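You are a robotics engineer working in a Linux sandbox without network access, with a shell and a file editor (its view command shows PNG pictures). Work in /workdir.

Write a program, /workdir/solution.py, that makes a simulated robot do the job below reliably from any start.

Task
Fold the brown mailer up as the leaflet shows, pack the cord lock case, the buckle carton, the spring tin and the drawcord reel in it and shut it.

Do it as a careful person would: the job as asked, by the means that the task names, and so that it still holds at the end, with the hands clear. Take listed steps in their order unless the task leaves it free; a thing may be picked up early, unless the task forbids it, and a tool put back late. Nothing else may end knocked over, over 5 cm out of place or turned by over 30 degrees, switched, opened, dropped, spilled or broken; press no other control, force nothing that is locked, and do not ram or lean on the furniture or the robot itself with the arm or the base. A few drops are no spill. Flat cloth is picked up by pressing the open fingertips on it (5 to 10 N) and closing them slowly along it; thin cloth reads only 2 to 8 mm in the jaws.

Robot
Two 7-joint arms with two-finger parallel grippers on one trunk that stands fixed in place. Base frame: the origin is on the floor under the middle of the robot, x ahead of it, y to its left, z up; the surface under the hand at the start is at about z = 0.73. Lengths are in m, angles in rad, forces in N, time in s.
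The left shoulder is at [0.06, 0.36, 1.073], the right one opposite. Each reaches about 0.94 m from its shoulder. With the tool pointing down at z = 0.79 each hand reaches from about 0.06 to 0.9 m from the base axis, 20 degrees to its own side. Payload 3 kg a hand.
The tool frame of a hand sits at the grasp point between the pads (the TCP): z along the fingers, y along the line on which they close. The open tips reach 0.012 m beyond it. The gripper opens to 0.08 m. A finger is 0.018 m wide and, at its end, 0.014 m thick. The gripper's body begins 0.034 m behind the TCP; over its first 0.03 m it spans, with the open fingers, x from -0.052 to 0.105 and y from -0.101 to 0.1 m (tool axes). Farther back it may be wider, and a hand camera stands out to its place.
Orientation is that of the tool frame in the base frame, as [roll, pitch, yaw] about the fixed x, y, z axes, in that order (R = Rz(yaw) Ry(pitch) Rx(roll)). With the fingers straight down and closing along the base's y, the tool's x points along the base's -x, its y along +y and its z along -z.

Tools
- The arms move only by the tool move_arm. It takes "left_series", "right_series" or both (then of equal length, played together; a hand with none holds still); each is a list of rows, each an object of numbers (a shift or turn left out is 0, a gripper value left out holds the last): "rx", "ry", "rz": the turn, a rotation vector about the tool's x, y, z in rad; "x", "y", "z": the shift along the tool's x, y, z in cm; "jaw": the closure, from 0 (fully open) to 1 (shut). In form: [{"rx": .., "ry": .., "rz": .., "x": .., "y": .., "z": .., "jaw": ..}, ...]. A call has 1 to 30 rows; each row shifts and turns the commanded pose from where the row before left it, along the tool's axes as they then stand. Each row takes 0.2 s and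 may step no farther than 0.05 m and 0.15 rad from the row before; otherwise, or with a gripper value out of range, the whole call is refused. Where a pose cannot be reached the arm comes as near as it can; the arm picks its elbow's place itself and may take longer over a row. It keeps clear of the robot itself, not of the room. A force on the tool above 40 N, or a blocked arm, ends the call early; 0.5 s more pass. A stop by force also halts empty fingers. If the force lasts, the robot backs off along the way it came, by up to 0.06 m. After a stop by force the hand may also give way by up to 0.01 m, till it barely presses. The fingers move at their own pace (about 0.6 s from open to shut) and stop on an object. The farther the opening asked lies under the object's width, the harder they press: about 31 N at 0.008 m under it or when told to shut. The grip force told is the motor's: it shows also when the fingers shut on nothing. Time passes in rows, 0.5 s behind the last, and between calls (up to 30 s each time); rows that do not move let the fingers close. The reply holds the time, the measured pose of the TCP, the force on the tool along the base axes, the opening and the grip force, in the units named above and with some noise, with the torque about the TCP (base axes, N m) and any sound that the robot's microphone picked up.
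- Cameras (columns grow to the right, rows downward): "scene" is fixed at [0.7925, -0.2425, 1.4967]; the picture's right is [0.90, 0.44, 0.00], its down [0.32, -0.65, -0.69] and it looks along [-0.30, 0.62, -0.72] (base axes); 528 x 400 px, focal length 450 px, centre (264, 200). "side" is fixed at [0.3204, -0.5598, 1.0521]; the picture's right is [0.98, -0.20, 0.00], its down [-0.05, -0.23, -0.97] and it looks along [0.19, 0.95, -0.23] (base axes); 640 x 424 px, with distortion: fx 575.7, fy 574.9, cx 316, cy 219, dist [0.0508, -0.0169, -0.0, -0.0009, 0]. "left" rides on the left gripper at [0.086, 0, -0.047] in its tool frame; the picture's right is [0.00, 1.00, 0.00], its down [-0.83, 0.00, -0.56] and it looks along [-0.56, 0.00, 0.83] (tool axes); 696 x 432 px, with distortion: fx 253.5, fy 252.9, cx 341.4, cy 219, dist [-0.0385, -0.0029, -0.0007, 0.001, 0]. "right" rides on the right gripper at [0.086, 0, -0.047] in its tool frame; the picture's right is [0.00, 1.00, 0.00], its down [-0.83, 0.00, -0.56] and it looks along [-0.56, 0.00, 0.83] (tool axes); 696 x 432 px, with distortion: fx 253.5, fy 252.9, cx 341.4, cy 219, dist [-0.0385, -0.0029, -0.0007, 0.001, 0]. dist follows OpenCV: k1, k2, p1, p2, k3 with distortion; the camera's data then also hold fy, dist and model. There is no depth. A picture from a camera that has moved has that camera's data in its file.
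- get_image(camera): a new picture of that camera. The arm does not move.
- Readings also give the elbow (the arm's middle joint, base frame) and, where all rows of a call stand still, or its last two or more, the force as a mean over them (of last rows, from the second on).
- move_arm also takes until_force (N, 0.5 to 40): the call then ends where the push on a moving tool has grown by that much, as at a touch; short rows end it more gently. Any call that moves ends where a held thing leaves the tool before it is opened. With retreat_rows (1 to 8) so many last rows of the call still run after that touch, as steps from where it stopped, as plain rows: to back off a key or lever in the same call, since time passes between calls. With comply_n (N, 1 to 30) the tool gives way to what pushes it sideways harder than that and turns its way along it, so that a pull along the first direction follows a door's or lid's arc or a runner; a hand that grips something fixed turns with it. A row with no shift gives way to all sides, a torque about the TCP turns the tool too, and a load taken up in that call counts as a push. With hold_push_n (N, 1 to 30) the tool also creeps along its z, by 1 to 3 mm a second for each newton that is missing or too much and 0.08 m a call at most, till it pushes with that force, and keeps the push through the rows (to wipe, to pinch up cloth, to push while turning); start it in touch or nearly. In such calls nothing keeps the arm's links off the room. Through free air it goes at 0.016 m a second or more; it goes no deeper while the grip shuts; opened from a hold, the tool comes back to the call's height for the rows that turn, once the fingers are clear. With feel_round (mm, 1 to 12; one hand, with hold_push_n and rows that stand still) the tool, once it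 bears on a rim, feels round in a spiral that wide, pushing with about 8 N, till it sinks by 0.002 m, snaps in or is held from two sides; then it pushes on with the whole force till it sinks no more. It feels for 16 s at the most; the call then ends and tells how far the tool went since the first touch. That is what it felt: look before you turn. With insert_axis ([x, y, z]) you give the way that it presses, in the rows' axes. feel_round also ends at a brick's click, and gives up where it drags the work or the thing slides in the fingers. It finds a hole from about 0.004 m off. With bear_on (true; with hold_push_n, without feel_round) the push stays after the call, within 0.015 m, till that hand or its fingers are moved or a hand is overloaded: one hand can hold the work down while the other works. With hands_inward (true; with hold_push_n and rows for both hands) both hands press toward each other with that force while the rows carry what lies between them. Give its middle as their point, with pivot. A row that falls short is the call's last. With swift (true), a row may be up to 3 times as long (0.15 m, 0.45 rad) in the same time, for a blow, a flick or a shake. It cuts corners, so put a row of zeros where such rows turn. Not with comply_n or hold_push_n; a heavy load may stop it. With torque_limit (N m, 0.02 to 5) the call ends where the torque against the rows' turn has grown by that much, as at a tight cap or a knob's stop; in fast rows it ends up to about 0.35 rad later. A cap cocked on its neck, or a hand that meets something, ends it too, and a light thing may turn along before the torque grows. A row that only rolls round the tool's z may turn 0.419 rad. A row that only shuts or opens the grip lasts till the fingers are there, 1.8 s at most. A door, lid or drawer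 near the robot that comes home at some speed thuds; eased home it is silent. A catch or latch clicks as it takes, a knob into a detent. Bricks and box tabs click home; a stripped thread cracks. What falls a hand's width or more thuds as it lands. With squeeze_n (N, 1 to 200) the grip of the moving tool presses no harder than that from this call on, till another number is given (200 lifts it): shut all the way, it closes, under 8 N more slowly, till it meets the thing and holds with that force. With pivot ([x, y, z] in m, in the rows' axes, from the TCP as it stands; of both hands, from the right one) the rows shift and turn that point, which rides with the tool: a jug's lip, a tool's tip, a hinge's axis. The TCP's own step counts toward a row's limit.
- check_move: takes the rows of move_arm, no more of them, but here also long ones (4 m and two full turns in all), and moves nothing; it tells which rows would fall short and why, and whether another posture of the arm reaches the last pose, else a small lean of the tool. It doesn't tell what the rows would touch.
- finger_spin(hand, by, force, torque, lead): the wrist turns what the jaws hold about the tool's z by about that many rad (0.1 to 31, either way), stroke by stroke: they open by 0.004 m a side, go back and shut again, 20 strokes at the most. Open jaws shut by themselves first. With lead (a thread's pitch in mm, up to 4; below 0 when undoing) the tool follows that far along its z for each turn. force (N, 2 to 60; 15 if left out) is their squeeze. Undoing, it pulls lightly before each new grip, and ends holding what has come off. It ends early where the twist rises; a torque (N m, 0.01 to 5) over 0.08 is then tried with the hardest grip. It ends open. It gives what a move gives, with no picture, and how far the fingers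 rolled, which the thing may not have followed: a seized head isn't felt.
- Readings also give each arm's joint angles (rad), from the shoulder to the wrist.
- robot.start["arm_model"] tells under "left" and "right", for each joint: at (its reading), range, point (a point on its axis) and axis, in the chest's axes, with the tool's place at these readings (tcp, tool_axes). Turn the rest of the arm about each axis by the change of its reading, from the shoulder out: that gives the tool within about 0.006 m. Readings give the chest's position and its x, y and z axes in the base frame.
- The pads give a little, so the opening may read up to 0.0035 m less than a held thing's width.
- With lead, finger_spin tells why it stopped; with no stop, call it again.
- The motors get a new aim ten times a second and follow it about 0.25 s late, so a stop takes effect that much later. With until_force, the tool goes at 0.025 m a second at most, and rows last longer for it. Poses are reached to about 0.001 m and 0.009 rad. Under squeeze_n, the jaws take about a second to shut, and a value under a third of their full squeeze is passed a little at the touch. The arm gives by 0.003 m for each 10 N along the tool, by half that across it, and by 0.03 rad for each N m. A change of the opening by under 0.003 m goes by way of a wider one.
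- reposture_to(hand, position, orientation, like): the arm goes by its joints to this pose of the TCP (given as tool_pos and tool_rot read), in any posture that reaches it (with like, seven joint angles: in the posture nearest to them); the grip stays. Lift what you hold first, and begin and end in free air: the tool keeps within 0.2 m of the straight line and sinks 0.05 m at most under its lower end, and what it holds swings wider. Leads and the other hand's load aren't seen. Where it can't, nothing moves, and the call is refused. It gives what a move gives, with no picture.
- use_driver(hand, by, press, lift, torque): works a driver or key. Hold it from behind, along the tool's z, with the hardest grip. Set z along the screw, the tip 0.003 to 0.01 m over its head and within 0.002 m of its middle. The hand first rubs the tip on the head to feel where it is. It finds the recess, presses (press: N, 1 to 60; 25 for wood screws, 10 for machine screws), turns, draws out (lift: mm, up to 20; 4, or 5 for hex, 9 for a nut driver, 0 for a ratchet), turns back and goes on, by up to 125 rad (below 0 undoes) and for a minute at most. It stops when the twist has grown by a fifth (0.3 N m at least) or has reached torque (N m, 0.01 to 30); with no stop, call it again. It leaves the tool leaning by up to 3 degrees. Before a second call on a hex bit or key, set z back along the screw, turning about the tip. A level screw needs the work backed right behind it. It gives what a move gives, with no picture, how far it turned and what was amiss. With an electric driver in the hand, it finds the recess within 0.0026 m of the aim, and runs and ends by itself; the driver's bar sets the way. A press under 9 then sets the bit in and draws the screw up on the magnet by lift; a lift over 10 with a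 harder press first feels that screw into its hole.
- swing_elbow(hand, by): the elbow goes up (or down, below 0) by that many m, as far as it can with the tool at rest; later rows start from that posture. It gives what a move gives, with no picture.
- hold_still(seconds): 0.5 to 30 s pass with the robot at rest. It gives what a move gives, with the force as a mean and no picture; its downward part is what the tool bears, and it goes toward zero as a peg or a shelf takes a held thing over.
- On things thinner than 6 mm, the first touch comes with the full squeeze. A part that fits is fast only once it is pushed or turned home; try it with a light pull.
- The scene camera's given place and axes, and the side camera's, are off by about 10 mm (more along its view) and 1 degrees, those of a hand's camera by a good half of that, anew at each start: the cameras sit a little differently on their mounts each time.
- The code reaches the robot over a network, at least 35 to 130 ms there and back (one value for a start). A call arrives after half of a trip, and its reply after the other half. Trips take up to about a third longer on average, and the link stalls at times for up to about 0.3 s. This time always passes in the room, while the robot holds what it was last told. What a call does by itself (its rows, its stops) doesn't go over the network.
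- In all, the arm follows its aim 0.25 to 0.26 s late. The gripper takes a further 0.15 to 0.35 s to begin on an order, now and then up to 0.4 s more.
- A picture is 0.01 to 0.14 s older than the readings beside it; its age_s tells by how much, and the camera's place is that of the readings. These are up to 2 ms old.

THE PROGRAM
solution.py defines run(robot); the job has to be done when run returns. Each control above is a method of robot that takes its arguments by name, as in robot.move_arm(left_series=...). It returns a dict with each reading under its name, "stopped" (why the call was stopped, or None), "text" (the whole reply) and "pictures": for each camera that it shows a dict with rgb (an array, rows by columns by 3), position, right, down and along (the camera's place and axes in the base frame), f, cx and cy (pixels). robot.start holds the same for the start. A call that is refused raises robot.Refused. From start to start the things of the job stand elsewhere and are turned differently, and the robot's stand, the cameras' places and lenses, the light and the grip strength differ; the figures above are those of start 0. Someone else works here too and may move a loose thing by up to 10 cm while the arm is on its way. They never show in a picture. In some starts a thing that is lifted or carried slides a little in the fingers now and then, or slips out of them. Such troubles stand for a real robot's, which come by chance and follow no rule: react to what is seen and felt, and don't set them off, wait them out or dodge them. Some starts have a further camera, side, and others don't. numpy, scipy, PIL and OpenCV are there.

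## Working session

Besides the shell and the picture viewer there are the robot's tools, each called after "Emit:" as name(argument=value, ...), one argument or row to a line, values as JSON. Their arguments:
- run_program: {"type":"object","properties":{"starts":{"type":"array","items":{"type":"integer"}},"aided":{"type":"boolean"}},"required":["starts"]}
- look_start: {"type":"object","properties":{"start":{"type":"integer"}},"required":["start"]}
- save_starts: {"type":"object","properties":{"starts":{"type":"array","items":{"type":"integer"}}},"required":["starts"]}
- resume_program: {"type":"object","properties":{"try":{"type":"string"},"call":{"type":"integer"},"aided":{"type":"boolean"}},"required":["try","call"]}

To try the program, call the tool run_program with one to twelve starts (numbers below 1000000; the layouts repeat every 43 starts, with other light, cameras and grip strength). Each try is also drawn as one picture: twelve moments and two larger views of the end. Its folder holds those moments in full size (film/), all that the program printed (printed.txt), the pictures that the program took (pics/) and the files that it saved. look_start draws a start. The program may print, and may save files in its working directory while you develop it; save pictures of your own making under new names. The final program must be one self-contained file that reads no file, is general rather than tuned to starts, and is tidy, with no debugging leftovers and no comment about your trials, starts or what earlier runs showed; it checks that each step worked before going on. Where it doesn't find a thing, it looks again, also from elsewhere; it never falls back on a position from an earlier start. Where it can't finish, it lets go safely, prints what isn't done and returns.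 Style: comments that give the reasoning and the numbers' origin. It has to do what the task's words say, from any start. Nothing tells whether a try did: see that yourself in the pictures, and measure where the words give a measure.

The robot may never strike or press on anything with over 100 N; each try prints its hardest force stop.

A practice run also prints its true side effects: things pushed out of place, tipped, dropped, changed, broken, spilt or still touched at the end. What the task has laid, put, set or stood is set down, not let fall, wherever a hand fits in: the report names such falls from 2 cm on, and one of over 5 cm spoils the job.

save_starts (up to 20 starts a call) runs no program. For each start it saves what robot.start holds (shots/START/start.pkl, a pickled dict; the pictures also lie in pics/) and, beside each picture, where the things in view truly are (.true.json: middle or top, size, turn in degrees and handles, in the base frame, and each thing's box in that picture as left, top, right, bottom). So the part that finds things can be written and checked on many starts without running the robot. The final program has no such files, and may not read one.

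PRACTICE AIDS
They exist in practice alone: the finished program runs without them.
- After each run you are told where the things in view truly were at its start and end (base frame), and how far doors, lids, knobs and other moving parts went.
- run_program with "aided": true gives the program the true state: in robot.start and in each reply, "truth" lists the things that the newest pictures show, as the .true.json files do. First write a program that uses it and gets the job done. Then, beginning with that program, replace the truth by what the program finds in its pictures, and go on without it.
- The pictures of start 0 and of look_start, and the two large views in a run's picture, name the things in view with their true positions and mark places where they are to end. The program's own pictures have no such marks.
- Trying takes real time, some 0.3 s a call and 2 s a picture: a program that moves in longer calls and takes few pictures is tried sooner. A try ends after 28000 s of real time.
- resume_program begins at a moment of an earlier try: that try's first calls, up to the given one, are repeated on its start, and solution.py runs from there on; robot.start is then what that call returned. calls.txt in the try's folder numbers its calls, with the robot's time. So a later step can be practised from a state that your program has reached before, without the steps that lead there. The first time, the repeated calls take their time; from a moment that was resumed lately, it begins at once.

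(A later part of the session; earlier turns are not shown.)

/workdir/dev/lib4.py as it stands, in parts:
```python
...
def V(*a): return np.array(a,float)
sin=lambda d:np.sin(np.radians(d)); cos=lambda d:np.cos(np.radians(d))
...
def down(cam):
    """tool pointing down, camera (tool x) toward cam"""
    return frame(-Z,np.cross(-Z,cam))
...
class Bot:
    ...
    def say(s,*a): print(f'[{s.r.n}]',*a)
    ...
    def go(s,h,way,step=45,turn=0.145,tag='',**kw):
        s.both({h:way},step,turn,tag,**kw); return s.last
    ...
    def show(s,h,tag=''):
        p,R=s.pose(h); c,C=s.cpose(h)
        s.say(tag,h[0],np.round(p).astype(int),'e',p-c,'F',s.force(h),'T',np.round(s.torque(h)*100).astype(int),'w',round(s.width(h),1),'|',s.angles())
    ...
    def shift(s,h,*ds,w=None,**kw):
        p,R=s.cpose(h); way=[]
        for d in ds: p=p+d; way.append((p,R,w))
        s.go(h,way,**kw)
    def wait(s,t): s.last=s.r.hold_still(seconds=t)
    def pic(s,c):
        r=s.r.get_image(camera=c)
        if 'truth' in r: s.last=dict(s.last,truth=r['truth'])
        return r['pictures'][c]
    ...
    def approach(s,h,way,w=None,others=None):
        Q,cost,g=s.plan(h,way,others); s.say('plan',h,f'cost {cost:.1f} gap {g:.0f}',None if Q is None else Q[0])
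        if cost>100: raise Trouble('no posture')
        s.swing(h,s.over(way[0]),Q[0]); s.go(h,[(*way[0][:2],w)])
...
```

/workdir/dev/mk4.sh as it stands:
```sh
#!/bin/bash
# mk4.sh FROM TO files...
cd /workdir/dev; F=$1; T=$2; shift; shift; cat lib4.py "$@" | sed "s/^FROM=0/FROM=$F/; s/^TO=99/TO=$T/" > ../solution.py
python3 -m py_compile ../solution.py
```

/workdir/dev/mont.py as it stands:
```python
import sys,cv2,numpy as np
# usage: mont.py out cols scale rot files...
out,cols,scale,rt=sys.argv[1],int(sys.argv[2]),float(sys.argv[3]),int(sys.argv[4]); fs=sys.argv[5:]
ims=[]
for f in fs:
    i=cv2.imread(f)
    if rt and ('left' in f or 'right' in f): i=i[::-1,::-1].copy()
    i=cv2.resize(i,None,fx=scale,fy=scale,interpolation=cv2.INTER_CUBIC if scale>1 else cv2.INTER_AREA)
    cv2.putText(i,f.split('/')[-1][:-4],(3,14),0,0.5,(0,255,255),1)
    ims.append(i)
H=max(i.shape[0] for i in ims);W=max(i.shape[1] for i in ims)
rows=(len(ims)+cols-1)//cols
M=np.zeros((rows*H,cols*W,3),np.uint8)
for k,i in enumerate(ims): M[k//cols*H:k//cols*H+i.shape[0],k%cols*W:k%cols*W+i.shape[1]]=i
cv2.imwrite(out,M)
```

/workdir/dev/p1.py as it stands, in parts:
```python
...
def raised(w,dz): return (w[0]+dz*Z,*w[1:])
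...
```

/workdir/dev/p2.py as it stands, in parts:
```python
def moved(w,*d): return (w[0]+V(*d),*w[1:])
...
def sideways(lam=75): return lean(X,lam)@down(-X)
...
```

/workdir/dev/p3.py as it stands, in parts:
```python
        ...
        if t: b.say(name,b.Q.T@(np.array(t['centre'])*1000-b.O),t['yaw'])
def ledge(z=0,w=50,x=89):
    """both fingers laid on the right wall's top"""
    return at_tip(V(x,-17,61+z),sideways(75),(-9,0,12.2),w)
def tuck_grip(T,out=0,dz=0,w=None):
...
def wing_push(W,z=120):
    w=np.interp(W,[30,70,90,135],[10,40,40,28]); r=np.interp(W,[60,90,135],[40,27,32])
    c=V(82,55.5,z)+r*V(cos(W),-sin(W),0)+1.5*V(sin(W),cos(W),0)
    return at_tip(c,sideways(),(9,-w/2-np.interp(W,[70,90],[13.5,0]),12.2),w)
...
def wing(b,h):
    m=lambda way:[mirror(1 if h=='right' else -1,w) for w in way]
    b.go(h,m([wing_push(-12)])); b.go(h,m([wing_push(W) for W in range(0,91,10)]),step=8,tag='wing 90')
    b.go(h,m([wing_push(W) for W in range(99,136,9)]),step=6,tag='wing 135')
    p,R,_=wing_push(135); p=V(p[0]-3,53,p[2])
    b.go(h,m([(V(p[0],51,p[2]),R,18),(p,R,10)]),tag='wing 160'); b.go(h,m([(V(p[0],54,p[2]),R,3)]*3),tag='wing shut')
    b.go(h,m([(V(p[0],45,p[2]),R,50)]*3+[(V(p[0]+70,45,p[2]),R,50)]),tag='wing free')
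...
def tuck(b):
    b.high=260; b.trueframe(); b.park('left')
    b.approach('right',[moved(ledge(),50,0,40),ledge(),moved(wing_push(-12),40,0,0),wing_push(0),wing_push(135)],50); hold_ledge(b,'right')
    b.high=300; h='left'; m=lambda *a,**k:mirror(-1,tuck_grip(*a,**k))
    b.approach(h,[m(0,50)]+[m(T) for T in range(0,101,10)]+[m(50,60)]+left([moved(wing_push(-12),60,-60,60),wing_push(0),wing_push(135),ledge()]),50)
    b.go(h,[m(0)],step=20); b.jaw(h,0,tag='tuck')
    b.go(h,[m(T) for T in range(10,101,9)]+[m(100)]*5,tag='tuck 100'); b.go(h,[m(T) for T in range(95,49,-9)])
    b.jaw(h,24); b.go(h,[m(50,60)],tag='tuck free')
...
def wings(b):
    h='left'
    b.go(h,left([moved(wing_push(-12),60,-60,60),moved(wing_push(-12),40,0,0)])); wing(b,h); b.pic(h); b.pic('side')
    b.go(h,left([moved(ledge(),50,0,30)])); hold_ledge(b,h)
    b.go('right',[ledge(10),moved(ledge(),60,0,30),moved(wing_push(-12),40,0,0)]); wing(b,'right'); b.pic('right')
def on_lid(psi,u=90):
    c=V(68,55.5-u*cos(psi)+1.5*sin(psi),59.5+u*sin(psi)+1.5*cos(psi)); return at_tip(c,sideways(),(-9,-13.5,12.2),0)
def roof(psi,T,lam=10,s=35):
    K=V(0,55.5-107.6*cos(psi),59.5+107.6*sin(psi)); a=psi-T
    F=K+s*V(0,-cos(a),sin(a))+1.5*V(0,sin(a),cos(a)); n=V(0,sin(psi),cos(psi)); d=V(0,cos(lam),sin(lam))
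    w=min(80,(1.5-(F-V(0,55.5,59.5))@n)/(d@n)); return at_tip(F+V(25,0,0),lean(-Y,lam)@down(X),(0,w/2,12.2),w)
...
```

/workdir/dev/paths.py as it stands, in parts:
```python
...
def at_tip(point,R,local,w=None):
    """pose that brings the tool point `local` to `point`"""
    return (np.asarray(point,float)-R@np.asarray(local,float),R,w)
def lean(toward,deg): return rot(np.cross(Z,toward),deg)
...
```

Emit:
resume_program(
  try="runs/039_start0",
  call=158,
  aided=true,
)

```text
start 0: the program ran to its end; ended at 449 s after 61 calls; force stops 0; side effects: sample box left dust is still touched; sample box right roll is still touched; sample box right dust is still touched; picture: runs/040_start0/film.png
truly, at the start (base frame, m): brown mailer middle [0.448, 0.131, 0.731], turned -64.0 degrees; cord lock case middle [0.448, 0.426, 0.741], turned 75.0 degrees; brown mailer inside top [0.451, 0.133, 0.733], turned -64.0 degrees; buckle carton middle [0.6, 0.409, 0.74], turned -19.0 degrees; spring tin middle [0.742, 0.546, 0.74], turned 11.0 degrees; drawcord reel middle [0.36, 0.527, 0.74], turned 147.0 degrees; brown mailer right outer wall middle [0.501, 0.021, 0.731], turned to -0.0 degrees (shut 90.0, open 0.0); brown mailer right wall top middle [0.515, -0.008, 0.731], turned to 0.0 degrees (shut 90.0, open 0.0); brown mailer right front ear middle [0.422, -0.008, 0.731], turned to -0.0 degrees (shut 90.0, open 0.0); brown mailer right back ear middle [0.572, 0.065, 0.731], turned to 0.0 degrees (shut 90.0, open 0.0); brown mailer right inner wall middle [0.529, -0.037, 0.731], turned to 0.0 degrees (shut 90.0, open 0.0); brown mailer front wall middle [0.372, 0.095, 0.731], turned to 0.0 degrees (shut 90.0, open 0.0); brown mailer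 back wall middle [0.524, 0.168, 0.731], turned to -0.0 degrees (shut 90.0, open 0.0); brown mailer right lid wing middle [0.644, 0.112, 0.731], turned to 0.0 degrees (shut 90.0, open 0.0); brown mailer lid middle [0.598, 0.204, 0.731], turned to -0.0 degrees (shut 90.0, open 0.0); liner ring middle [0.475, -0.165, 0.75], turned -90.0 degrees
truly, at the end (base frame, m): brown mailer middle [0.499, 0.118, 0.733], turned -95.0 degrees; cord lock case middle [0.527, 0.137, 0.746], turned 86.0 degrees; brown mailer inside top [0.503, 0.117, 0.735], turned -95.0 degrees; buckle carton middle [0.471, 0.074, 0.744], turned -95.0 degrees; spring tin middle [0.521, 0.072, 0.744], turned -29.0 degrees; drawcord reel middle [0.478, 0.151, 0.746], turned 97.0 degrees; brown mailer left lid wing middle [0.55, 0.214, 0.848], turned to 16.4 degrees (shut 90.0, open 0.0); brown mailer right wall top middle [0.492, 0.028, 0.79], turned to 86.7 degrees (shut 90.0, open 0.0); brown mailer right outer wall middle [0.492, 0.024, 0.761], turned to 90.5 degrees (shut 90.0, open 0.0); brown mailer right inner wall middle [0.492, 0.031, 0.761], turned to 92.6 degrees (shut 90.0, open 0.0); brown mailer left wall top middle [0.507, 0.206, 0.793], turned to 89.4 degrees (shut 90.0, open 0.0); brown mailer right lid wing middle [0.544, 0.008, 0.844], turned to -11.1 degrees (shut 90.0, open 0.0); brown mailer left back ear middle [0.537, 0.204, 0.762], turned to 89.5 degrees (shut 90.0, open 0.0); brown mailer left outer wall middle [0.507, 0.21, 0.765], turned to 89.5 degrees (shut 90.0, open 0.0); brown mailer left inner wall middle [0.506, 0.203, 0.765], turned to 89.9 degrees (shut 90.0, open 0.0); brown mailer lid middle [0.548, 0.111, 0.845], turned to 4.2 degrees (shut 90.0, open 0.0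)
truly, parts that move: brown mailer right outer wall turns from 90 (shut) to 0 (open) degrees: -0 at the start, -0 to 93 on the way, 90.5 at the end; brown mailer right wall top turns from 90 (shut) to 0 (open) degrees: 0 at the start, 0 to 98.6 on the way, 86.7 at the end; brown mailer right front ear turns from 90 (shut) to 0 (open) degrees: -0 at the start, -0 to 98.7 on the way, 90.1 at the end; brown mailer right back ear turns from 90 (shut) to 0 (open) degrees: 0 at the start, 0 to 103.2 on the way, 89.5 at the end; brown mailer right inner wall turns from 90 (shut) to 0 (open) degrees: 0 at the start, 0 to 103.2 on the way, 92.6 at the end; brown mailer front wall turns from 90 (shut) to 0 (open) degrees: 0 at the start, 0 to 91.1 on the way, 89.6 at the end; brown mailer back wall turns from 90 (shut) to 0 (open) degrees: -0 at the start, -0 to 89.3 on the way, 84.9 at the end; brown mailer right lid wing turns from 90 (shut) to 0 (open) degrees: 0 at the start, -11.1 to 0 on the way, -11.1 at the end
 [-0.7  0.4  0.1] F [ 1.3 -0.4  0.2] T [-4  1  1] w 60.3 | B=88 F=90 lfe=90 lI=90 lO=90 lP=89 rbe=90 rfe=90 rI=99 rO=90 rP=81 M(0,0,1) y-90 t0
[30] pushed l [  0 -24  30] e [ 0.9 -0.8 -0.3] F [-0.6  0.1 -0.5] T [ 3 -3 -2] w 0.0 | B=88 F=90 lfe=90 lI=90 lO=90 lP=89 rbe=90 rfe=90 rI=99 rO=90 rP=81 M(0,0,1) y-90 t0
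[31] buckle carton [ 45. -24.  13.] -90.0
[33] plan left cost 3.3 gap 202 [-0.5 -0.5 -0.   2.8 -0.   0.8  0.3]
[37] got l [-403 -129   23] e [ 1.3  0.6 -1.5] F [-0.5  0.6  0.2] T [ 0 -2  2] w 40.8 | lbe=90 lfe=90 lI=90 lO=90 lP=89 rfe=90 rW=-7 rP=81 M(0,0,1) y-90 t0
[38] set l [-33 -23  29] e [-0.1  0.2 -0.9] F [ 0.2 -0.3 -1.3] T [ 2  4 -1] w 40.8 | B=88 F=90 lbe=90 lfe=90 lI=90 lO=90 lP=89 L=-1 rfe=90 rI=99 rO=90 M(0,0,1) y-90 t0
[40] pushed l [-32 -22  44] e [ 0.6  0.6 -0.7] F [ 0.2 -0.2  0. ] T [ 1  0 -1] w 47.6 | B=88 F=90 lbe=90 lfe=90 lI=90 lO=90 lP=89 L=-1 rfe=90 rI=99 rP=81 M(0,0,1) y-90 t0
[41] drawcord reel [-33. -22.  13.] 102.0
[42] spring tin [43. 26. 13.] -25.0
[42] cord lock case [-22.  27.  14.] 90.0
[42] buckle carton [ 45. -24.  13.] -90.0
[42] drawcord reel [-33. -22.  13.] 102.0
[42] === stage 11 tuck t=413 real 69
[44] plan right cost 5.0 gap 217 [-1.  -0.5  1.7  2.2  0.6  1.   1.9]
[48] ledge r [ 97 -17  73] e [-1.3 -0.2  6. ] F [ 0.5 -5.  17. ] T [-14  14   6] w 50.1 | B=88 F=90 lP=89 L=-1 rfe=90 rI=98 rW=-7 rO=90 rP=81 T=1 M(-2,0,1) y-89 t0
[48] plan left cost 0.5 gap 142 [ 0.1 -0.1  0.2  2.3  0.   0.9  1.8]
[52] tuck l [-63  55 201] e [-1.3 -0.2 -1.4] F [-0.5  1.  -0.2] T [ 2 11  5] w 2.5 | B=88 F=90 L=3 rfe=90 rI=98 rW=-7 rO=90 rP=82 T=-1 M(-2,0,1) y-89 t0
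[53] tuck 100 l [-63  43 168] e [-0.9  0.2  1.5] F [-0.5 -1.7  2.9] T [-5  2 -6] w 2.5 | F=90 lP=89 L=-2 rfe=90 rI=98 rW=-7 rO=90 rP=82 T=95 M(-3,3,1) y-90 t0
[56] tuck free l [-112   17  215] e [-0.6 -1.1 -1.3] F [-0.1  0.5 -0.4] T [-2  3  1] w 23.7 | B=85 F=90 L=1 rfe=90 rI=97 rW=-7 rO=90 rP=82 T=45 M(-3,3,1) y-90 t0
[56] === stage 12 wings t=441 real 112
[59] wing 90 l [-99  49 114] e [-1.   0.9 -0.1] F [-1.3  1.5  0.5] T [-2 -1  4] w 40.3 | lbe=89 lI=90 lW=20 lO=90 lP=89 rfe=90 rI=95 rW=-7 rO=90 rP=85 M(0,7,1) y-93 t0
[60] wing 135 l [-88  50 117] e [-13.6   3.9   2.9] F [-23.9   5.6   9.2] T [ 33 -25  42] w 30.0 | lbe=90 lI=90 lW=16 lO=90 lP=89 rfe=90 rI=93 rW=-11 rO=90 rP=87 M(5,9,3) y-95 t1
[60] TROUBLE left is off, q=[[-0.1, 0.51, 0.04, 2.26, 1.43, 1.32, 0.37]]
[61] === end t=449 real 126 F=90 lI=90 lW=16 lO=90 lP=89 L=4 rI=93 rW=-11 rO=90 rP=87 M(5,9,3) y-95 t1
```

```bash
cd /workdir; cut -c1-110 runs/040_start0/printed.txt | head -24; tail -64 runs/040_start0/calls.txt | paste - - - - ; ls runs/040_start0/pics; python3 dev/mont.py /tmp/m.png 2 1 0 $(ls runs/040_start0/pics/*left.png | tail -1) $(ls runs/040_start0/pics/*side.png | tail -1)
```

```text
[0] === stage 10 pack t=336 real 0
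[3] plan left cost 0.5 gap 140 [-0.1  0.6 -0.2  1.5  0.1  1.1  0.5]
[7] got l [-423  254   24] e [0.1 1.5 0.2] F [-0.  -0.2 -0.5] T [-1  2  0] w 39.6 | lbe=90 rfe=90 rI=99 rW=-7 
[8] set l [33 -3 30] e [ 0.1  0.9 -0.1] F [-0.1 -0.4 -0.9] T [-1  4 -1] w 39.6 | B=88 F=90 lfe=90 lI=90 L=-1 r
[10] pushed l [46 -3 31] e [-0.9  0.4  0.6] F [ 0.3 -0.1  0.3] T [-3 -2 -2] w 13.5 | B=88 F=90 lI=90 L=-1 rbe=
[11] spring tin [43. 26. 13.] -25.0
[13] plan left cost 0.5 gap 191 [-0.1 -0.3 -0.1  2.7 -0.   0.8 -0.4]
[17] got l [-304  -41   24] e [-1.1  0.5 -0.3] F [ 0.3 -0.  -0.8] T [ 1 -1  2] w 63.0 | B=88 F=90 lbe=90 lfe=9
[18] set l [-21  -5  30] e [ 1.2  0.8 -0.3] F [ 0.1  1.1 -0.3] T [-2  4  0] w 63.0 | B=88 F=90 lbe=90 lfe=90 l
[20] pushed l [-22  -4  31] e [ 0.  -1.2  1.1] F [-0.5 -0.5  0.3] T [-1 -2  1] w 19.4 | B=88 F=90 lbe=90 lfe=9
[21] cord lock case [-22.  27.  14.] 90.0
[23] plan left cost 0.4 gap 150 [ 0.1  0.1 -0.2  2.2  0.   0.9  1.1]
[27] got l [-287  110   24] e [-1.  -0.2  0.1] F [-0.3  0.5 -0.4] T [ 2  0 -1] w 60.3 | B=88 F=90 lbe=90 lfe=9
[28] set l [ 22 -23  30] e [-0.7  0.4  0.1] F [ 1.3 -0.4  0.2] T [-4  1  1] w 60.3 | B=88 F=90 lfe=90 lI=90 lO
[30] pushed l [  0 -24  30] e [ 0.9 -0.8 -0.3] F [-0.6  0.1 -0.5] T [ 3 -3 -2] w 0.0 | B=88 F=90 lfe=90 lI=90 
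[31] buckle carton [ 45. -24.  13.] -90.0
[33] plan left cost 3.3 gap 202 [-0.5 -0.5 -0.   2.8 -0.   0.8  0.3]
[37] got l [-403 -129   23] e [ 1.3  0.6 -1.5] F [-0.5  0.6  0.2] T [ 0 -2  2] w 40.8 | lbe=90 lfe=90 lI=90 lO
[38] set l [-33 -23  29] e [-0.1  0.2 -0.9] F [ 0.2 -0.3 -1.3] T [ 2  4 -1] w 40.8 | B=88 F=90 lbe=90 lfe=90 l
[40] pushed l [-32 -22  44] e [ 0.6  0.6 -0.7] F [ 0.2 -0.2  0. ] T [ 1  0 -1] w 47.6 | B=88 F=90 lbe=90 lfe=9
[41] drawcord reel [-33. -22.  13.] 102.0
[42] spring tin [43. 26. 13.] -25.0
[42] cord lock case [-22.  27.  14.] 90.0
[42] buckle carton [ 45. -24.  13.] -90.0
156 332.1 s move_arm	157 333.5 s move_arm	158 336.3 s reposture_to	159 337.1 s move_arm
160 338.4 s move_arm	161 338.5 s get_image	162 341.8 s reposture_to	163 343.4 s move_arm
164 344.4 s move_arm	165 346.3 s move_arm	166 352.1 s move_arm	167 353.2 s move_arm
168 356.4 s move_arm	169 357.6 s move_arm	170 359.0 s move_arm	171 359.0 s get_image
172 361.6 s reposture_to	173 363.1 s move_arm	174 364.1 s move_arm	175 365.8 s move_arm
176 370.6 s move_arm	177 371.8 s move_arm	178 374.9 s move_arm	179 376.1 s move_arm
180 377.6 s move_arm	181 377.7 s get_image	182 379.8 s reposture_to	183 381.4 s move_arm
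184 382.4 s move_arm	185 384.1 s move_arm	186 389.3 s move_arm	187 390.4 s move_arm
188 393.8 s move_arm	189 394.9 s move_arm	190 396.3 s move_arm	191 396.4 s get_image
192 399.6 s reposture_to	193 401.2 s move_arm	194 402.1 s move_arm	195 403.9 s move_arm
196 409.1 s move_arm	197 410.7 s move_arm	198 411.6 s move_arm	199 412.6 s move_arm
200 412.7 s get_image	201 414.1 s move_arm	202 415.6 s reposture_to	203 419.2 s reposture_to
204 421.8 s move_arm	205 423.1 s move_arm	206 424.3 s move_arm	207 427.9 s reposture_to
208 429.9 s move_arm	209 431.1 s move_arm	210 432.7 s move_arm	211 436.6 s move_arm
212 438.6 s move_arm	213 439.8 s move_arm	214 440.7 s move_arm	215 442.9 s move_arm
216 443.7 s move_arm	217 446.7 s move_arm	218 448.8 s move_arm	219 448.8 s get_image
200_scene.json
200_scene.png
211_scene.json
211_scene.png
221_scene.json
221_scene.png
231_scene.json
231_scene.png
240_left.json
240_left.png
261_side.json
261_side.png
```

View /workdir/runs/040_start0/film.png

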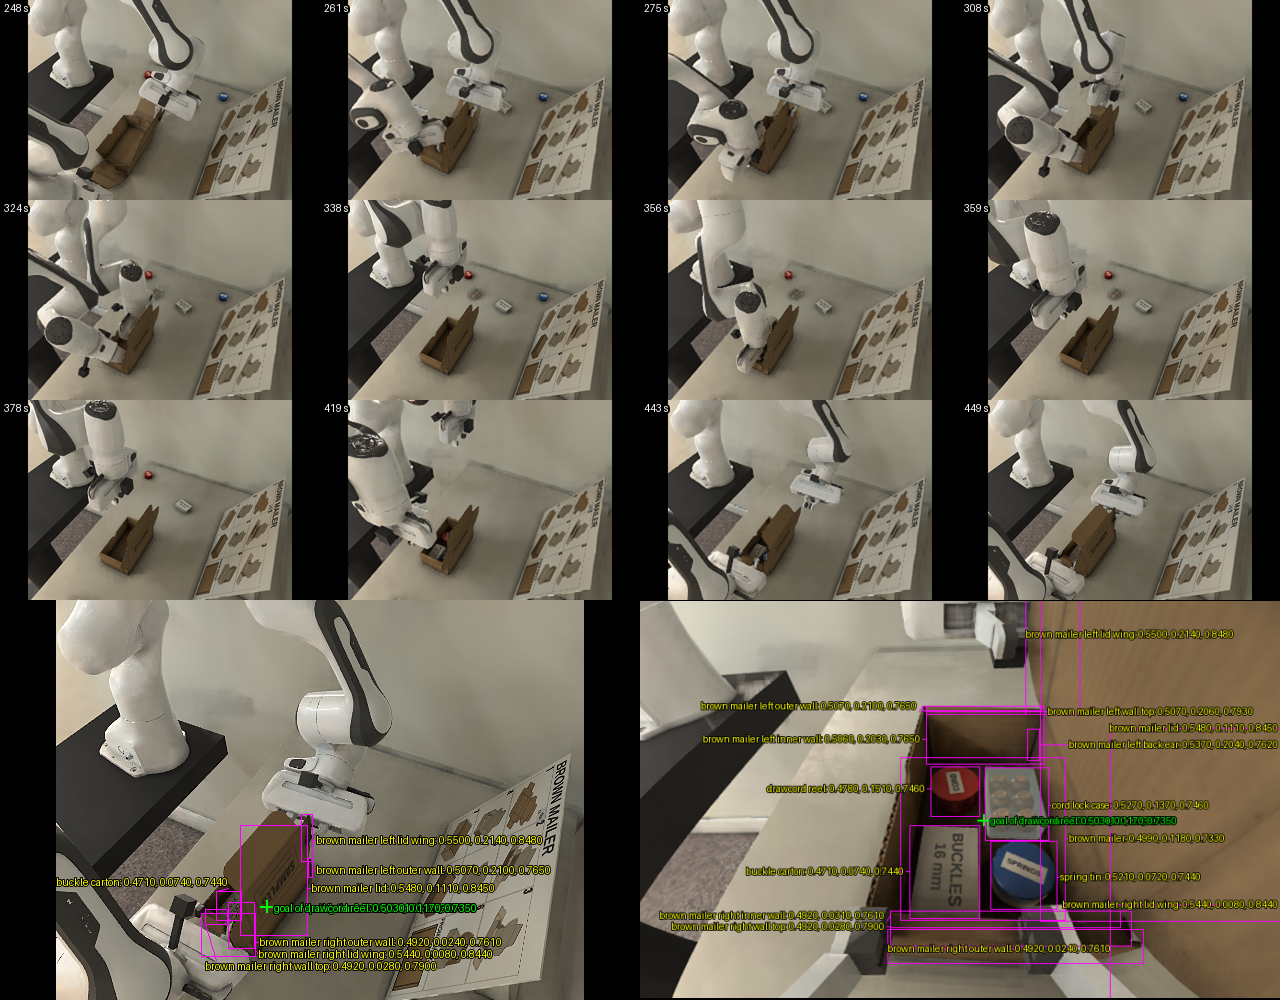

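View /tmp/m.png

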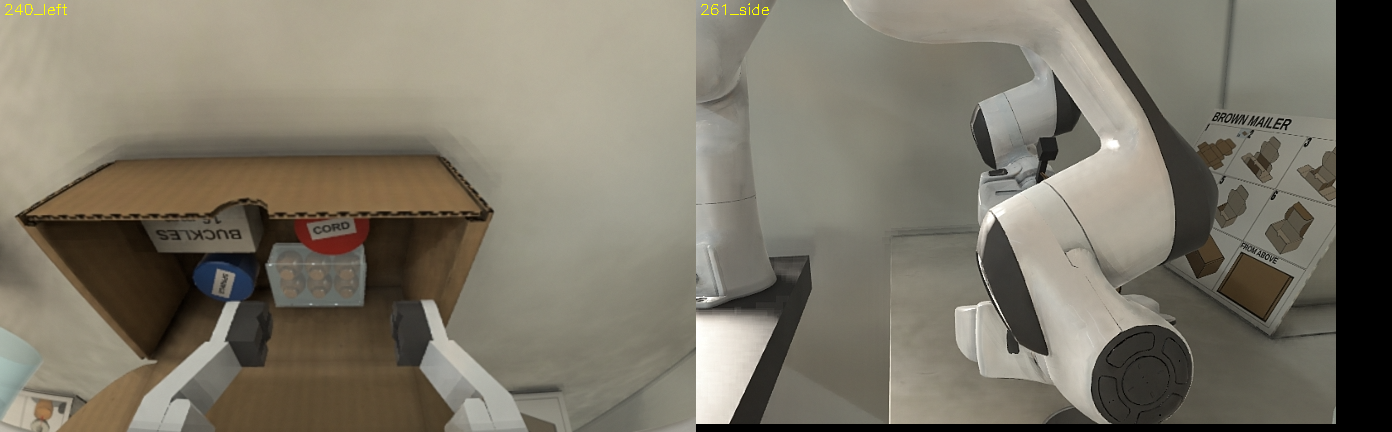

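```bash
cd /workdir/dev; python3 - <<'E'
s=open('p3.py').read()
s=s.replace("b.go(h,m([wing_push(-12)])); b.go","b.go(h,m([moved(wing_push(-12),0,22,0)])); b.go")
s=s.replace("moved(wing_push(-12),40,0,0)","moved(wing_push(-12),40,22,0)")
s=s.replace("b.go(h,m([wing_push(W) for W in range(0,91,10)]),step=8,tag='wing 90')","b.go(h,m([wing_push(W) for W in range(0,51,10)]),step=8,tag='wing 50'); b.go(h,m([wing_push(W) for W in range(60,91,10)]),step=8,tag='wing 90')")
open('p3.py','w').write(s)
E
./mk4.sh 12 13 paths.py p1.py p2.py p3.py
```

```text
(no output)
```

Emit:
resume_program(
  try="runs/040_start0",
  call=214,
  aided=true,
)

```text
start 0: the program ran to its end; ended at 513 s after 46 calls; force stops 1, the hardest at 42 N; side effects: sample box flap is still touched; picture: runs/041_start0/film.png
truly, at the start (base frame, m): brown mailer middle [0.448, 0.131, 0.731], turned -64.0 degrees; cord lock case middle [0.448, 0.426, 0.741], turned 75.0 degrees; brown mailer inside top [0.451, 0.133, 0.733], turned -64.0 degrees; buckle carton middle [0.6, 0.409, 0.74], turned -19.0 degrees; spring tin middle [0.742, 0.546, 0.74], turned 11.0 degrees; drawcord reel middle [0.36, 0.527, 0.74], turned 147.0 degrees; brown mailer right outer wall middle [0.501, 0.021, 0.731], turned to -0.0 degrees (shut 90.0, open 0.0); brown mailer right wall top middle [0.515, -0.008, 0.731], turned to 0.0 degrees (shut 90.0, open 0.0); brown mailer right front ear middle [0.422, -0.008, 0.731], turned to -0.0 degrees (shut 90.0, open 0.0); brown mailer right back ear middle [0.572, 0.065, 0.731], turned to 0.0 degrees (shut 90.0, open 0.0); brown mailer right inner wall middle [0.529, -0.037, 0.731], turned to 0.0 degrees (shut 90.0, open 0.0); brown mailer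 front wall middle [0.372, 0.095, 0.731], turned to 0.0 degrees (shut 90.0, open 0.0); brown mailer back wall middle [0.524, 0.168, 0.731], turned to -0.0 degrees (shut 90.0, open 0.0); brown mailer right lid wing middle [0.644, 0.112, 0.731], turned to 0.0 degrees (shut 90.0, open 0.0); brown mailer lid middle [0.598, 0.204, 0.731], turned to -0.0 degrees (shut 90.0, open 0.0); liner ring middle [0.475, -0.165, 0.75], turned -90.0 degrees
truly, at the end (base frame, m): brown mailer middle [0.486, 0.127, 0.732], turned -93.0 degrees; buckle carton middle [0.459, 0.083, 0.743], turned -93.0 degrees; drawcord reel middle [0.464, 0.16, 0.744], turned 99.0 degrees; brown mailer tuck flap middle [0.431, 0.129, 0.838], turned to 69.9 degrees (shut 90.0, open 0.0); brown mailer lid middle [0.496, 0.126, 0.821], turned to 52.7 degrees (shut 90.0, open 0.0); brown mailer right lid wing middle [0.479, 0.045, 0.804], turned to 90.4 degrees (shut 90.0, open 0.0); brown mailer left lid wing middle [0.487, 0.207, 0.804], turned to 93.6 degrees (shut 90.0, open 0.0); brown mailer left wall top middle [0.49, 0.217, 0.789], turned to 94.9 degrees (shut 90.0, open 0.0); brown mailer right wall top middle [0.481, 0.037, 0.79], turned to 86.0 degrees (shut 90.0, open 0.0); brown mailer front wall middle [0.43, 0.129, 0.76], turned to 89.2 degrees (shut 90.0, open 0.0); brown mailer left outer wall middle [0.49, 0.22, 0.761], turned to 89.5 degrees (shut 90.0, open 0.0); brown mailer left inner wall middle [0.49, 0.213, 0.76], turned to 84.5 degrees (shut 90.0, open 0.0); brown mailer right front ear middle [0.45, 0.038, 0.759], turned to 89.5 degrees (shut 90.0, open 0.0); brown mailer right inner wall middle [0.481, 0.04, 0.761], turned to 93.3 degrees (shut 90.0, open 0.0); brown mailer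 right outer wall middle [0.481, 0.033, 0.761], turned to 89.5 degrees (shut 90.0, open 0.0); brown mailer back wall middle [0.54, 0.124, 0.761], turned to 91.3 degrees (shut 90.0, open 0.0)
truly, parts that move: brown mailer right outer wall turns from 90 (shut) to 0 (open) degrees: -0 at the start, -0 to 90.4 on the way, 89.5 at the end; brown mailer right wall top turns from 90 (shut) to 0 (open) degrees: 0 at the start, 0 to 86 on the way, 86 at the end; brown mailer right front ear turns from 90 (shut) to 0 (open) degrees: -0 at the start, -0 to 89.5 on the way, 89.5 at the end; brown mailer right back ear turns from 90 (shut) to 0 (open) degrees: 0 at the start, 0 to 90 on the way, 89.7 at the end; brown mailer right inner wall turns from 90 (shut) to 0 (open) degrees: 0 at the start, 0 to 98.6 on the way, 93.3 at the end; brown mailer front wall turns from 90 (shut) to 0 (open) degrees: 0 at the start, 0 to 89.7 on the way, 89.2 at the end; brown mailer back wall turns from 90 (shut) to 0 (open) degrees: -0 at the start, -0 to 91.3 on the way, 91.3 at the end; brown mailer right lid wing turns from 90 (shut) to 0 (open) degrees: 0 at the start, -7.4 to 172 on the way, 90.4 at the end
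115] e [ 1.8 -2.4  0.3] F [ 0.9 -0.1  0.3] T [ 2  6 12] w 5.0 | lbe=90 lfe=90 lI=86 lW=94 lO=90 lP=94 rI=93 rW=172 rP=86 M(-1,-2,3) y-90 t1
[21] wing free r [141  41 116] e [-0.2 -3.5  1.4] F [-0.3  0.2 -0.1] T [-2 -2  1] w 49.8 | F=90 lbe=90 lfe=90 lI=85 lW=93 lO=90 lP=94 rW=91 rO=90 rP=86 M(-1,-5,1) y-91 t0
[22] === stage 13 shut t=472 real 46
[24] lid 60 r [ 78  23 150] e [ 0.  -2.1 -0. ] F [-0.3  2.1  2.8] T [ 1  2 -1] w 0.0 | B=91 F=90 lI=85 lW=97 lO=90 lP=95 L=25 rI=93 rW=90 rP=86 T=45 M(-1,-5,1) y-92 t0
[26] lid 45 r [ 77   4 137] e [-0.3 -2.5  1. ] F [-0.8  0.6  3.6] T [-1  2 -5] w 0.0 | F=90 lI=85 lW=103 lO=90 lP=95 L=40 rI=93 rW=90 rO=90 rP=86 T=45 M(-1,-5,1) y-92 t0
[28] lid 20 r [ 77 -17 104] e [-0.2 -2.3  0.4] F [-0.6 -0.3  2.2] T [-6  4  0] w 0.0 | lI=84 lW=102 lO=90 lP=95 L=67 rfe=90 rI=93 rW=90 rO=90 rP=86 T=45 M(-1,-5,1) y-92 t0
[29] lid free r [116  37 188] e [-1.6 -2.3  1.9] F [-0.6 -0.8 -0.5] T [ 0  1 -1] w 0.0 | B=91 F=90 lI=84 lW=102 lO=90 lP=95 L=53 rW=90 rO=90 rP=86 T=45 M(-1,-5,1) y-92 t0
[30] plan right cost 0.6 gap 71 [ 0.8  0.3  0.1  1.9 -0.   0.9 -0.7]
[34] roof r [ 25 -20  96] e [ 0.2 -0.6  2.1] F [ 1.2 -3.1  3.6] T [ 1 -1 -4] w 57.1 | F=90 lI=84 lW=100 lO=90 lP=95 L=54 rfe=90 rI=93 rW=90 rP=86 T=116 M(-2,-5,1) y-91 t0
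[36] entered r [ 25 -18  88] e [-0.3  0.3  4.8] F [ 2.9 -4.8 10.2] T [28 -3 -5] w 67.8 | F=89 lI=84 lW=101 lO=90 lP=95 L=57 rfe=90 rI=93 rW=90 rP=86 T=114 M(-2,-5,1) y-91 t0
[38] STOP stopped in row 13 (right hand): the force on the tool passed its limit at 42 N (the readin
[38] stop l [-98 -14  72] e [0. 0. 0.] F [0.  0.  1.7] T [ 1 -5  0] w 50.7 | F=89 lI=84 lW=97 lO=90 lP=95 L=61 rfe=90 rI=93 rW=90 rP=86 T=100 M(-2,-7,2) y-93 t0
[38] stop r [ 24 -34  88] e [0. 0. 0.] F [-0.  -2.4  4.8] T [11 -2 -2] w 69.6 | F=89 lI=84 lW=97 lO=90 lP=95 L=61 rfe=90 rI=93 rW=90 rP=86 T=100 M(-2,-7,2) y-93 t0
[40] shut r [ 24 -39  76] e [-0.8  1.3 11.4] F [ 7.2 -2.1 26.1] T [85 -4 -8] w 69.9 | F=89 lI=84 lW=134 lO=90 lP=95 L=76 rfe=90 rI=93 rW=90 rP=86 T=82 M(-2,-7,1) y-93 t0
[42] off r [ 25 -42 121] e [ 0.4 -1.2 -4.2] F [-0.8 -1.7  0.3] T [-3 -3 -2] w 69.4 | F=89 lI=84 lW=95 lO=90 lP=95 L=54 rfe=90 rI=93 rW=90 rP=86 T=68 M(-2,-7,1) y-93 t0
[43] off l [-147  -16  120] e [ 1.2  0.8 -1.4] F [ 0.5  0.5 -0.3] T [-2  4 -3] w 50.2 | F=89 lI=84 lW=94 lO=90 lP=95 L=53 rfe=90 rI=93 rW=90 rP=86 T=70 M(-2,-7,2) y-93 t0
[46] === end t=512 real 107 B=91 F=89 lI=84 lW=94 lO=90 lP=95 L=53 rfe=90 rI=93 rW=90 rO=90 rP=86 T=70 M(-2,-7,2) y-93 t0
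```

```bash
cd /workdir; cut -c1-220 runs/041_start0/printed.txt | head -20; tail -48 runs/041_start0/calls.txt | paste - - - - ; ls runs/041_start0/pics/*.png; python3 dev/mont.py /tmp/m.png 3 0.7 0 $(ls runs/041_start0/pics/*.png | tail -9)
```

```text
[0] === stage 12 wings t=440 real 0
[3] wing 50 l [-125   53  117] e [-2.5  1.5  2.1] F [-4.   0.1  1.1] T [-2 -2 -9] w 24.9 | lbe=90 lI=90 lW=39 lO=90 lP=89 rbe=90 rI=94 rW=-7 rO=90 rP=86 M(-0,-2,3) y-90 t1
[4] wing 90 l [-98  51 115] e [-0.9  2.1  0.4] F [-1.6  0.4 -0.5] T [ 0  1 -8] w 39.8 | lbe=90 lI=90 lW=87 lO=90 lP=89 rbe=90 rI=94 rW=-7 rO=90 rP=86 M(-1,-2,3) y-89 t1
[5] wing 135 l [-75  47 115] e [-0.7  1.1  0.7] F [-1.4 -0.3  0.1] T [ 1  0 -1] w 27.7 | lbe=90 lI=90 lW=133 lP=89 L=-2 rbe=90 rI=94 rW=-7 rO=90 rP=86 M(-1,-2,3) y-89 t1
[6] wing 160 l [-72  55 116] e [-0.4  1.6  1.2] F [-2.1  0.5  0.2] T [ 0 -2 -1] w 9.8 | lbe=90 lW=164 lP=89 L=-1 rbe=90 rI=94 rW=-7 rO=90 rP=86 T=45 M(-1,-2,2) y-90 t0
[7] wing shut l [-71  55 116] e [0.  0.7 1.6] F [-2.1 -0.6  0. ] T [-9  0 -9] w 5.6 | lbe=90 lW=172 lP=89 L=1 rbe=90 rI=94 rW=-7 rO=90 rP=86 T=45 M(-0,-2,2) y-90 t0
[8] wing free l [-138   48  115] e [3.6 3.1 0.8] F [ 0.6 -0.   0. ] T [ 2 -2  3] w 50.5 | lbe=90 lI=90 lW=94 lO=90 lP=89 rbe=90 rI=93 rW=-7 rO=90 rP=86 M(-1,-2,1) y-90 t0
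[13] ledge l [-97 -15  73] e [1.1 2.1 5.7] F [ 0.4  0.5 12.4] T [-20 -16   0] w 50.5 | lbe=90 lfe=90 lI=90 lW=94 lO=90 lP=89 rI=93 rW=-7 rO=90 rP=86 M(-1,-2,1) y-90 t0
[16] wing 50 r [126  50 115] e [ 2.6 -1.5  0.5] F [ 3.3 -0.   0.8] T [0 2 4] w 25.2 | lbe=90 lfe=90 lI=86 lW=94 lO=90 lP=94 rI=93 rW=35 rO=90 rP=86 M(-0,-3,3) y-90 t1
[17] wing 90 r [ 99  46 116] e [ 1.1 -2.   1. ] F [1.5 0.8 0.3] T [ 0 -1  6] w 40.2 | lbe=90 lfe=90 lI=86 lW=94 lO=90 lP=94 rI=93 rW=83 rO=90 rP=86 M(-0,-4,4) y-91 t1
[18] wing 135 r [ 77  44 114] e [ 2.4 -1.7 -0.1] F [ 2.1 -1.2 -0.3] T [-3 -2 -2] w 28.2 | lbe=90 lfe=90 lI=86 lW=94 lO=90 lP=94 L=-3 rI=93 rW=131 rP=86 M(-0,-3,3) y-91 t1
[19] wing 160 r [ 73  51 115] e [ 1.6 -1.8  0.4] F [ 1.9 -0.9  0.2] T [-1  5  2] w 10.2 | lbe=90 lfe=90 lI=86 lW=94 lO=90 lP=94 L=-2 rI=93 rW=161 rP=86 M(-1,-2,3) y-90 t1
[20] wing shut r [ 73  52 115] e [ 1.8 -2.4  0.3] F [ 0.9 -0.1  0.3] T [ 2  6 12] w 5.0 | lbe=90 lfe=90 lI=86 lW=94 lO=90 lP=94 rI=93 rW=172 rP=86 M(-1,-2,3) y-90 t1
[21] wing free r [141  41 116] e [-0.2 -3.5  1.4] F [-0.3  0.2 -0.1] T [-2 -2  1] w 49.8 | F=90 lbe=90 lfe=90 lI=85 lW=93 lO=90 lP=94 rW=91 rO=90 rP=86 M(-1,-5,1) y-91 t0
[22] === stage 13 shut t=472 real 46
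[24] lid 60 r [ 78  23 150] e [ 0.  -2.1 -0. ] F [-0.3  2.1  2.8] T [ 1  2 -1] w 0.0 | B=91 F=90 lI=85 lW=97 lO=90 lP=95 L=25 rI=93 rW=90 rP=86 T=45 M(-1,-5,1) y-92 t0
[26] lid 45 r [ 77   4 137] e [-0.3 -2.5  1. ] F [-0.8  0.6  3.6] T [-1  2 -5] w 0.0 | F=90 lI=85 lW=103 lO=90 lP=95 L=40 rI=93 rW=90 rO=90 rP=86 T=45 M(-1,-5,1) y-92 t0
[28] lid 20 r [ 77 -17 104] e [-0.2 -2.3  0.4] F [-0.6 -0.3  2.2] T [-6  4  0] w 0.0 | lI=84 lW=102 lO=90 lP=95 L=67 rfe=90 rI=93 rW=90 rO=90 rP=86 T=45 M(-1,-5,1) y-92 t0
[29] lid free r [116  37 188] e [-1.6 -2.3  1.9] F [-0.6 -0.8 -0.5] T [ 0  1 -1] w 0.0 | B=91 F=90 lI=84 lW=102 lO=90 lP=95 L=53 rW=90 rO=90 rP=86 T=45 M(-1,-5,1) y-92 t0
[30] plan right cost 0.6 gap 71 [ 0.8  0.3  0.1  1.9 -0.   0.9 -0.7]
213 439.4 s move_arm	214 440.3 s move_arm	215 442.7 s move_arm	216 444.2 s move_arm
217 446.6 s move_arm	218 448.2 s move_arm	219 449.8 s move_arm	220 452.1 s move_arm
221 453.2 s move_arm	222 454.8 s move_arm	223 454.9 s get_image	224 455.0 s get_image
225 456.0 s move_arm	226 457.4 s move_arm	227 458.5 s move_arm	228 460.3 s move_arm
229 461.2 s move_arm	230 464.1 s move_arm	231 465.7 s move_arm	232 468.0 s move_arm
233 469.0 s move_arm	234 470.2 s move_arm	235 471.7 s move_arm	236 471.8 s get_image
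237 473.4 s move_arm	238 475.5 s move_arm	239 475.6 s get_image	240 477.2 s move_arm
241 477.3 s get_image	242 478.9 s move_arm	243 480.9 s move_arm	244 480.9 s get_image
245 482.0 s move_arm	246 487.0 s reposture_to	247 488.5 s move_arm	248 494.0 s move_arm
249 494.0 s get_image	250 495.4 s move_arm	251 495.5 s get_image	252 498.8 s move_arm
253 499.8 s move_arm	254 502.2 s move_arm	255 504.7 s hold_still	256 505.7 s move_arm
257 506.9 s move_arm	258 506.9 s get_image	259 512.5 s hold_still	260 512.6 s get_image
runs/041_start0/pics/269_left.png
runs/041_start0/pics/270_side.png
runs/041_start0/pics/283_right.png
runs/041_start0/pics/286_left.png
runs/041_start0/pics/288_left.png
runs/041_start0/pics/291_side.png
runs/041_start0/pics/297_right.png
runs/041_start0/pics/299_right.png
runs/041_start0/pics/306_side.png
runs/041_start0/pics/308_scene.png
```

View /tmp/m.png

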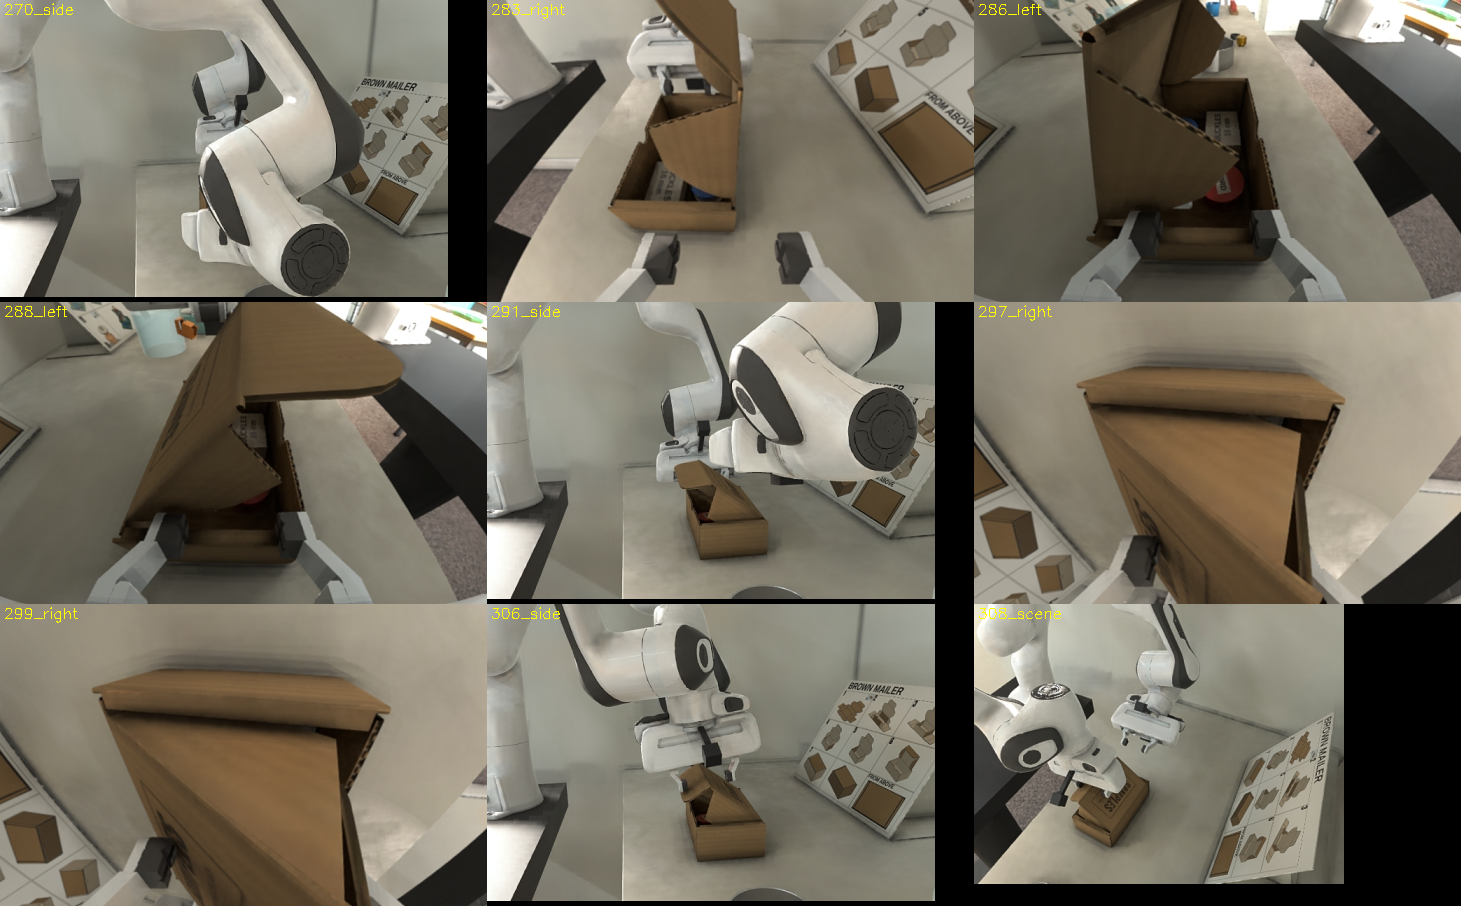

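```bash
cd /workdir/dev; python3 - <<'E'
s=open('p3.py').read()
s=s.replace("def ledge(z=0,w=50,x=89):","def ledge(z=0,w=50,x=91):").replace("sideways(75),(-9,0,12.2),w)","sideways(79),(-9,0,12.2),w)")
s=s.replace("; b.pic(h); b.pic('side')\n","\n").replace("wing(b,'right'); b.pic('right')","wing(b,'right')")
a=s.index('def roof(')
s=s[:a]+'''def roof(psi,T,lam=10,s=30):
    K=V(0,55.5-107.6*cos(psi),59.5+107.6*sin(psi)); a=psi-T
    F=K+s*V(0,-cos(a),sin(a))+1.5*V(0,sin(a),cos(a)); n=V(0,sin(psi),cos(psi)); d=V(0,cos(lam),sin(lam))
    w=min(80,(1.5-(F-V(0,55.5,59.5))@n)/(d@n)); return at_tip(F+V(20,0,0),lean(-Y,lam)@down(X),(0,w/2,12.2),w)
@stage
def shut(b):
    h,g='right','left'
    b.go(h,[moved(on_lid(98),60,0,0),on_lid(98)])
    b.go(h,[on_lid(a) for a in range(90,29,-5)],step=10,tag='lid 30')
    b.go(h,[on_lid(a) for a in range(40,71,10)]+[moved(on_lid(70),40,0,30)],tag='lid free')
    b.high=260; way=[roof(*a) for a in((56,46,5),(48,48,5),(42,56,5),(38,70,5),(35,85,6),(33,98,7),(31,110,8),(28,110,11),(24,109,14),(20,106,16),(17,103,16))]
    b.approach(h,[raised(way[0],30)]+way,way[0][2]); b.go(h,way[:4],step=6,tag='roof'); b.go(h,way[4:7],step=5,tag='roof'); b.go(h,way[7:],step=4,tag='entered'); b.pic(h)
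    p,R,w=way[-1]; c=p+R@V(0,-w/2,12.2); b.say(c,w)
    press=lambda y,z,w:at_tip(V(20,y,z),R,(0,-w/2,12.2),w)
    b.go(h,[press(c[1],c[2],w+d) for d in(4,8,12,16,20,20)],tag='opened')
    b.go(h,[press(c[1]-4,z,w+20) for z in(70,62,58,56,56)],step=4,tag='shut'); b.wait(2); b.show(h)
    b.shift(h,V(0,0,60),tag='off'); b.shift(g,V(0,0,15),V(-50,0,40),tag='off'); b.pic('side'); b.wait(5); b.pic('scene')
'''
open('p3.py','w').write(s)
E
./mk4.sh 12 13 paths.py p1.py p2.py p3.py
```

```text
(no output)
```

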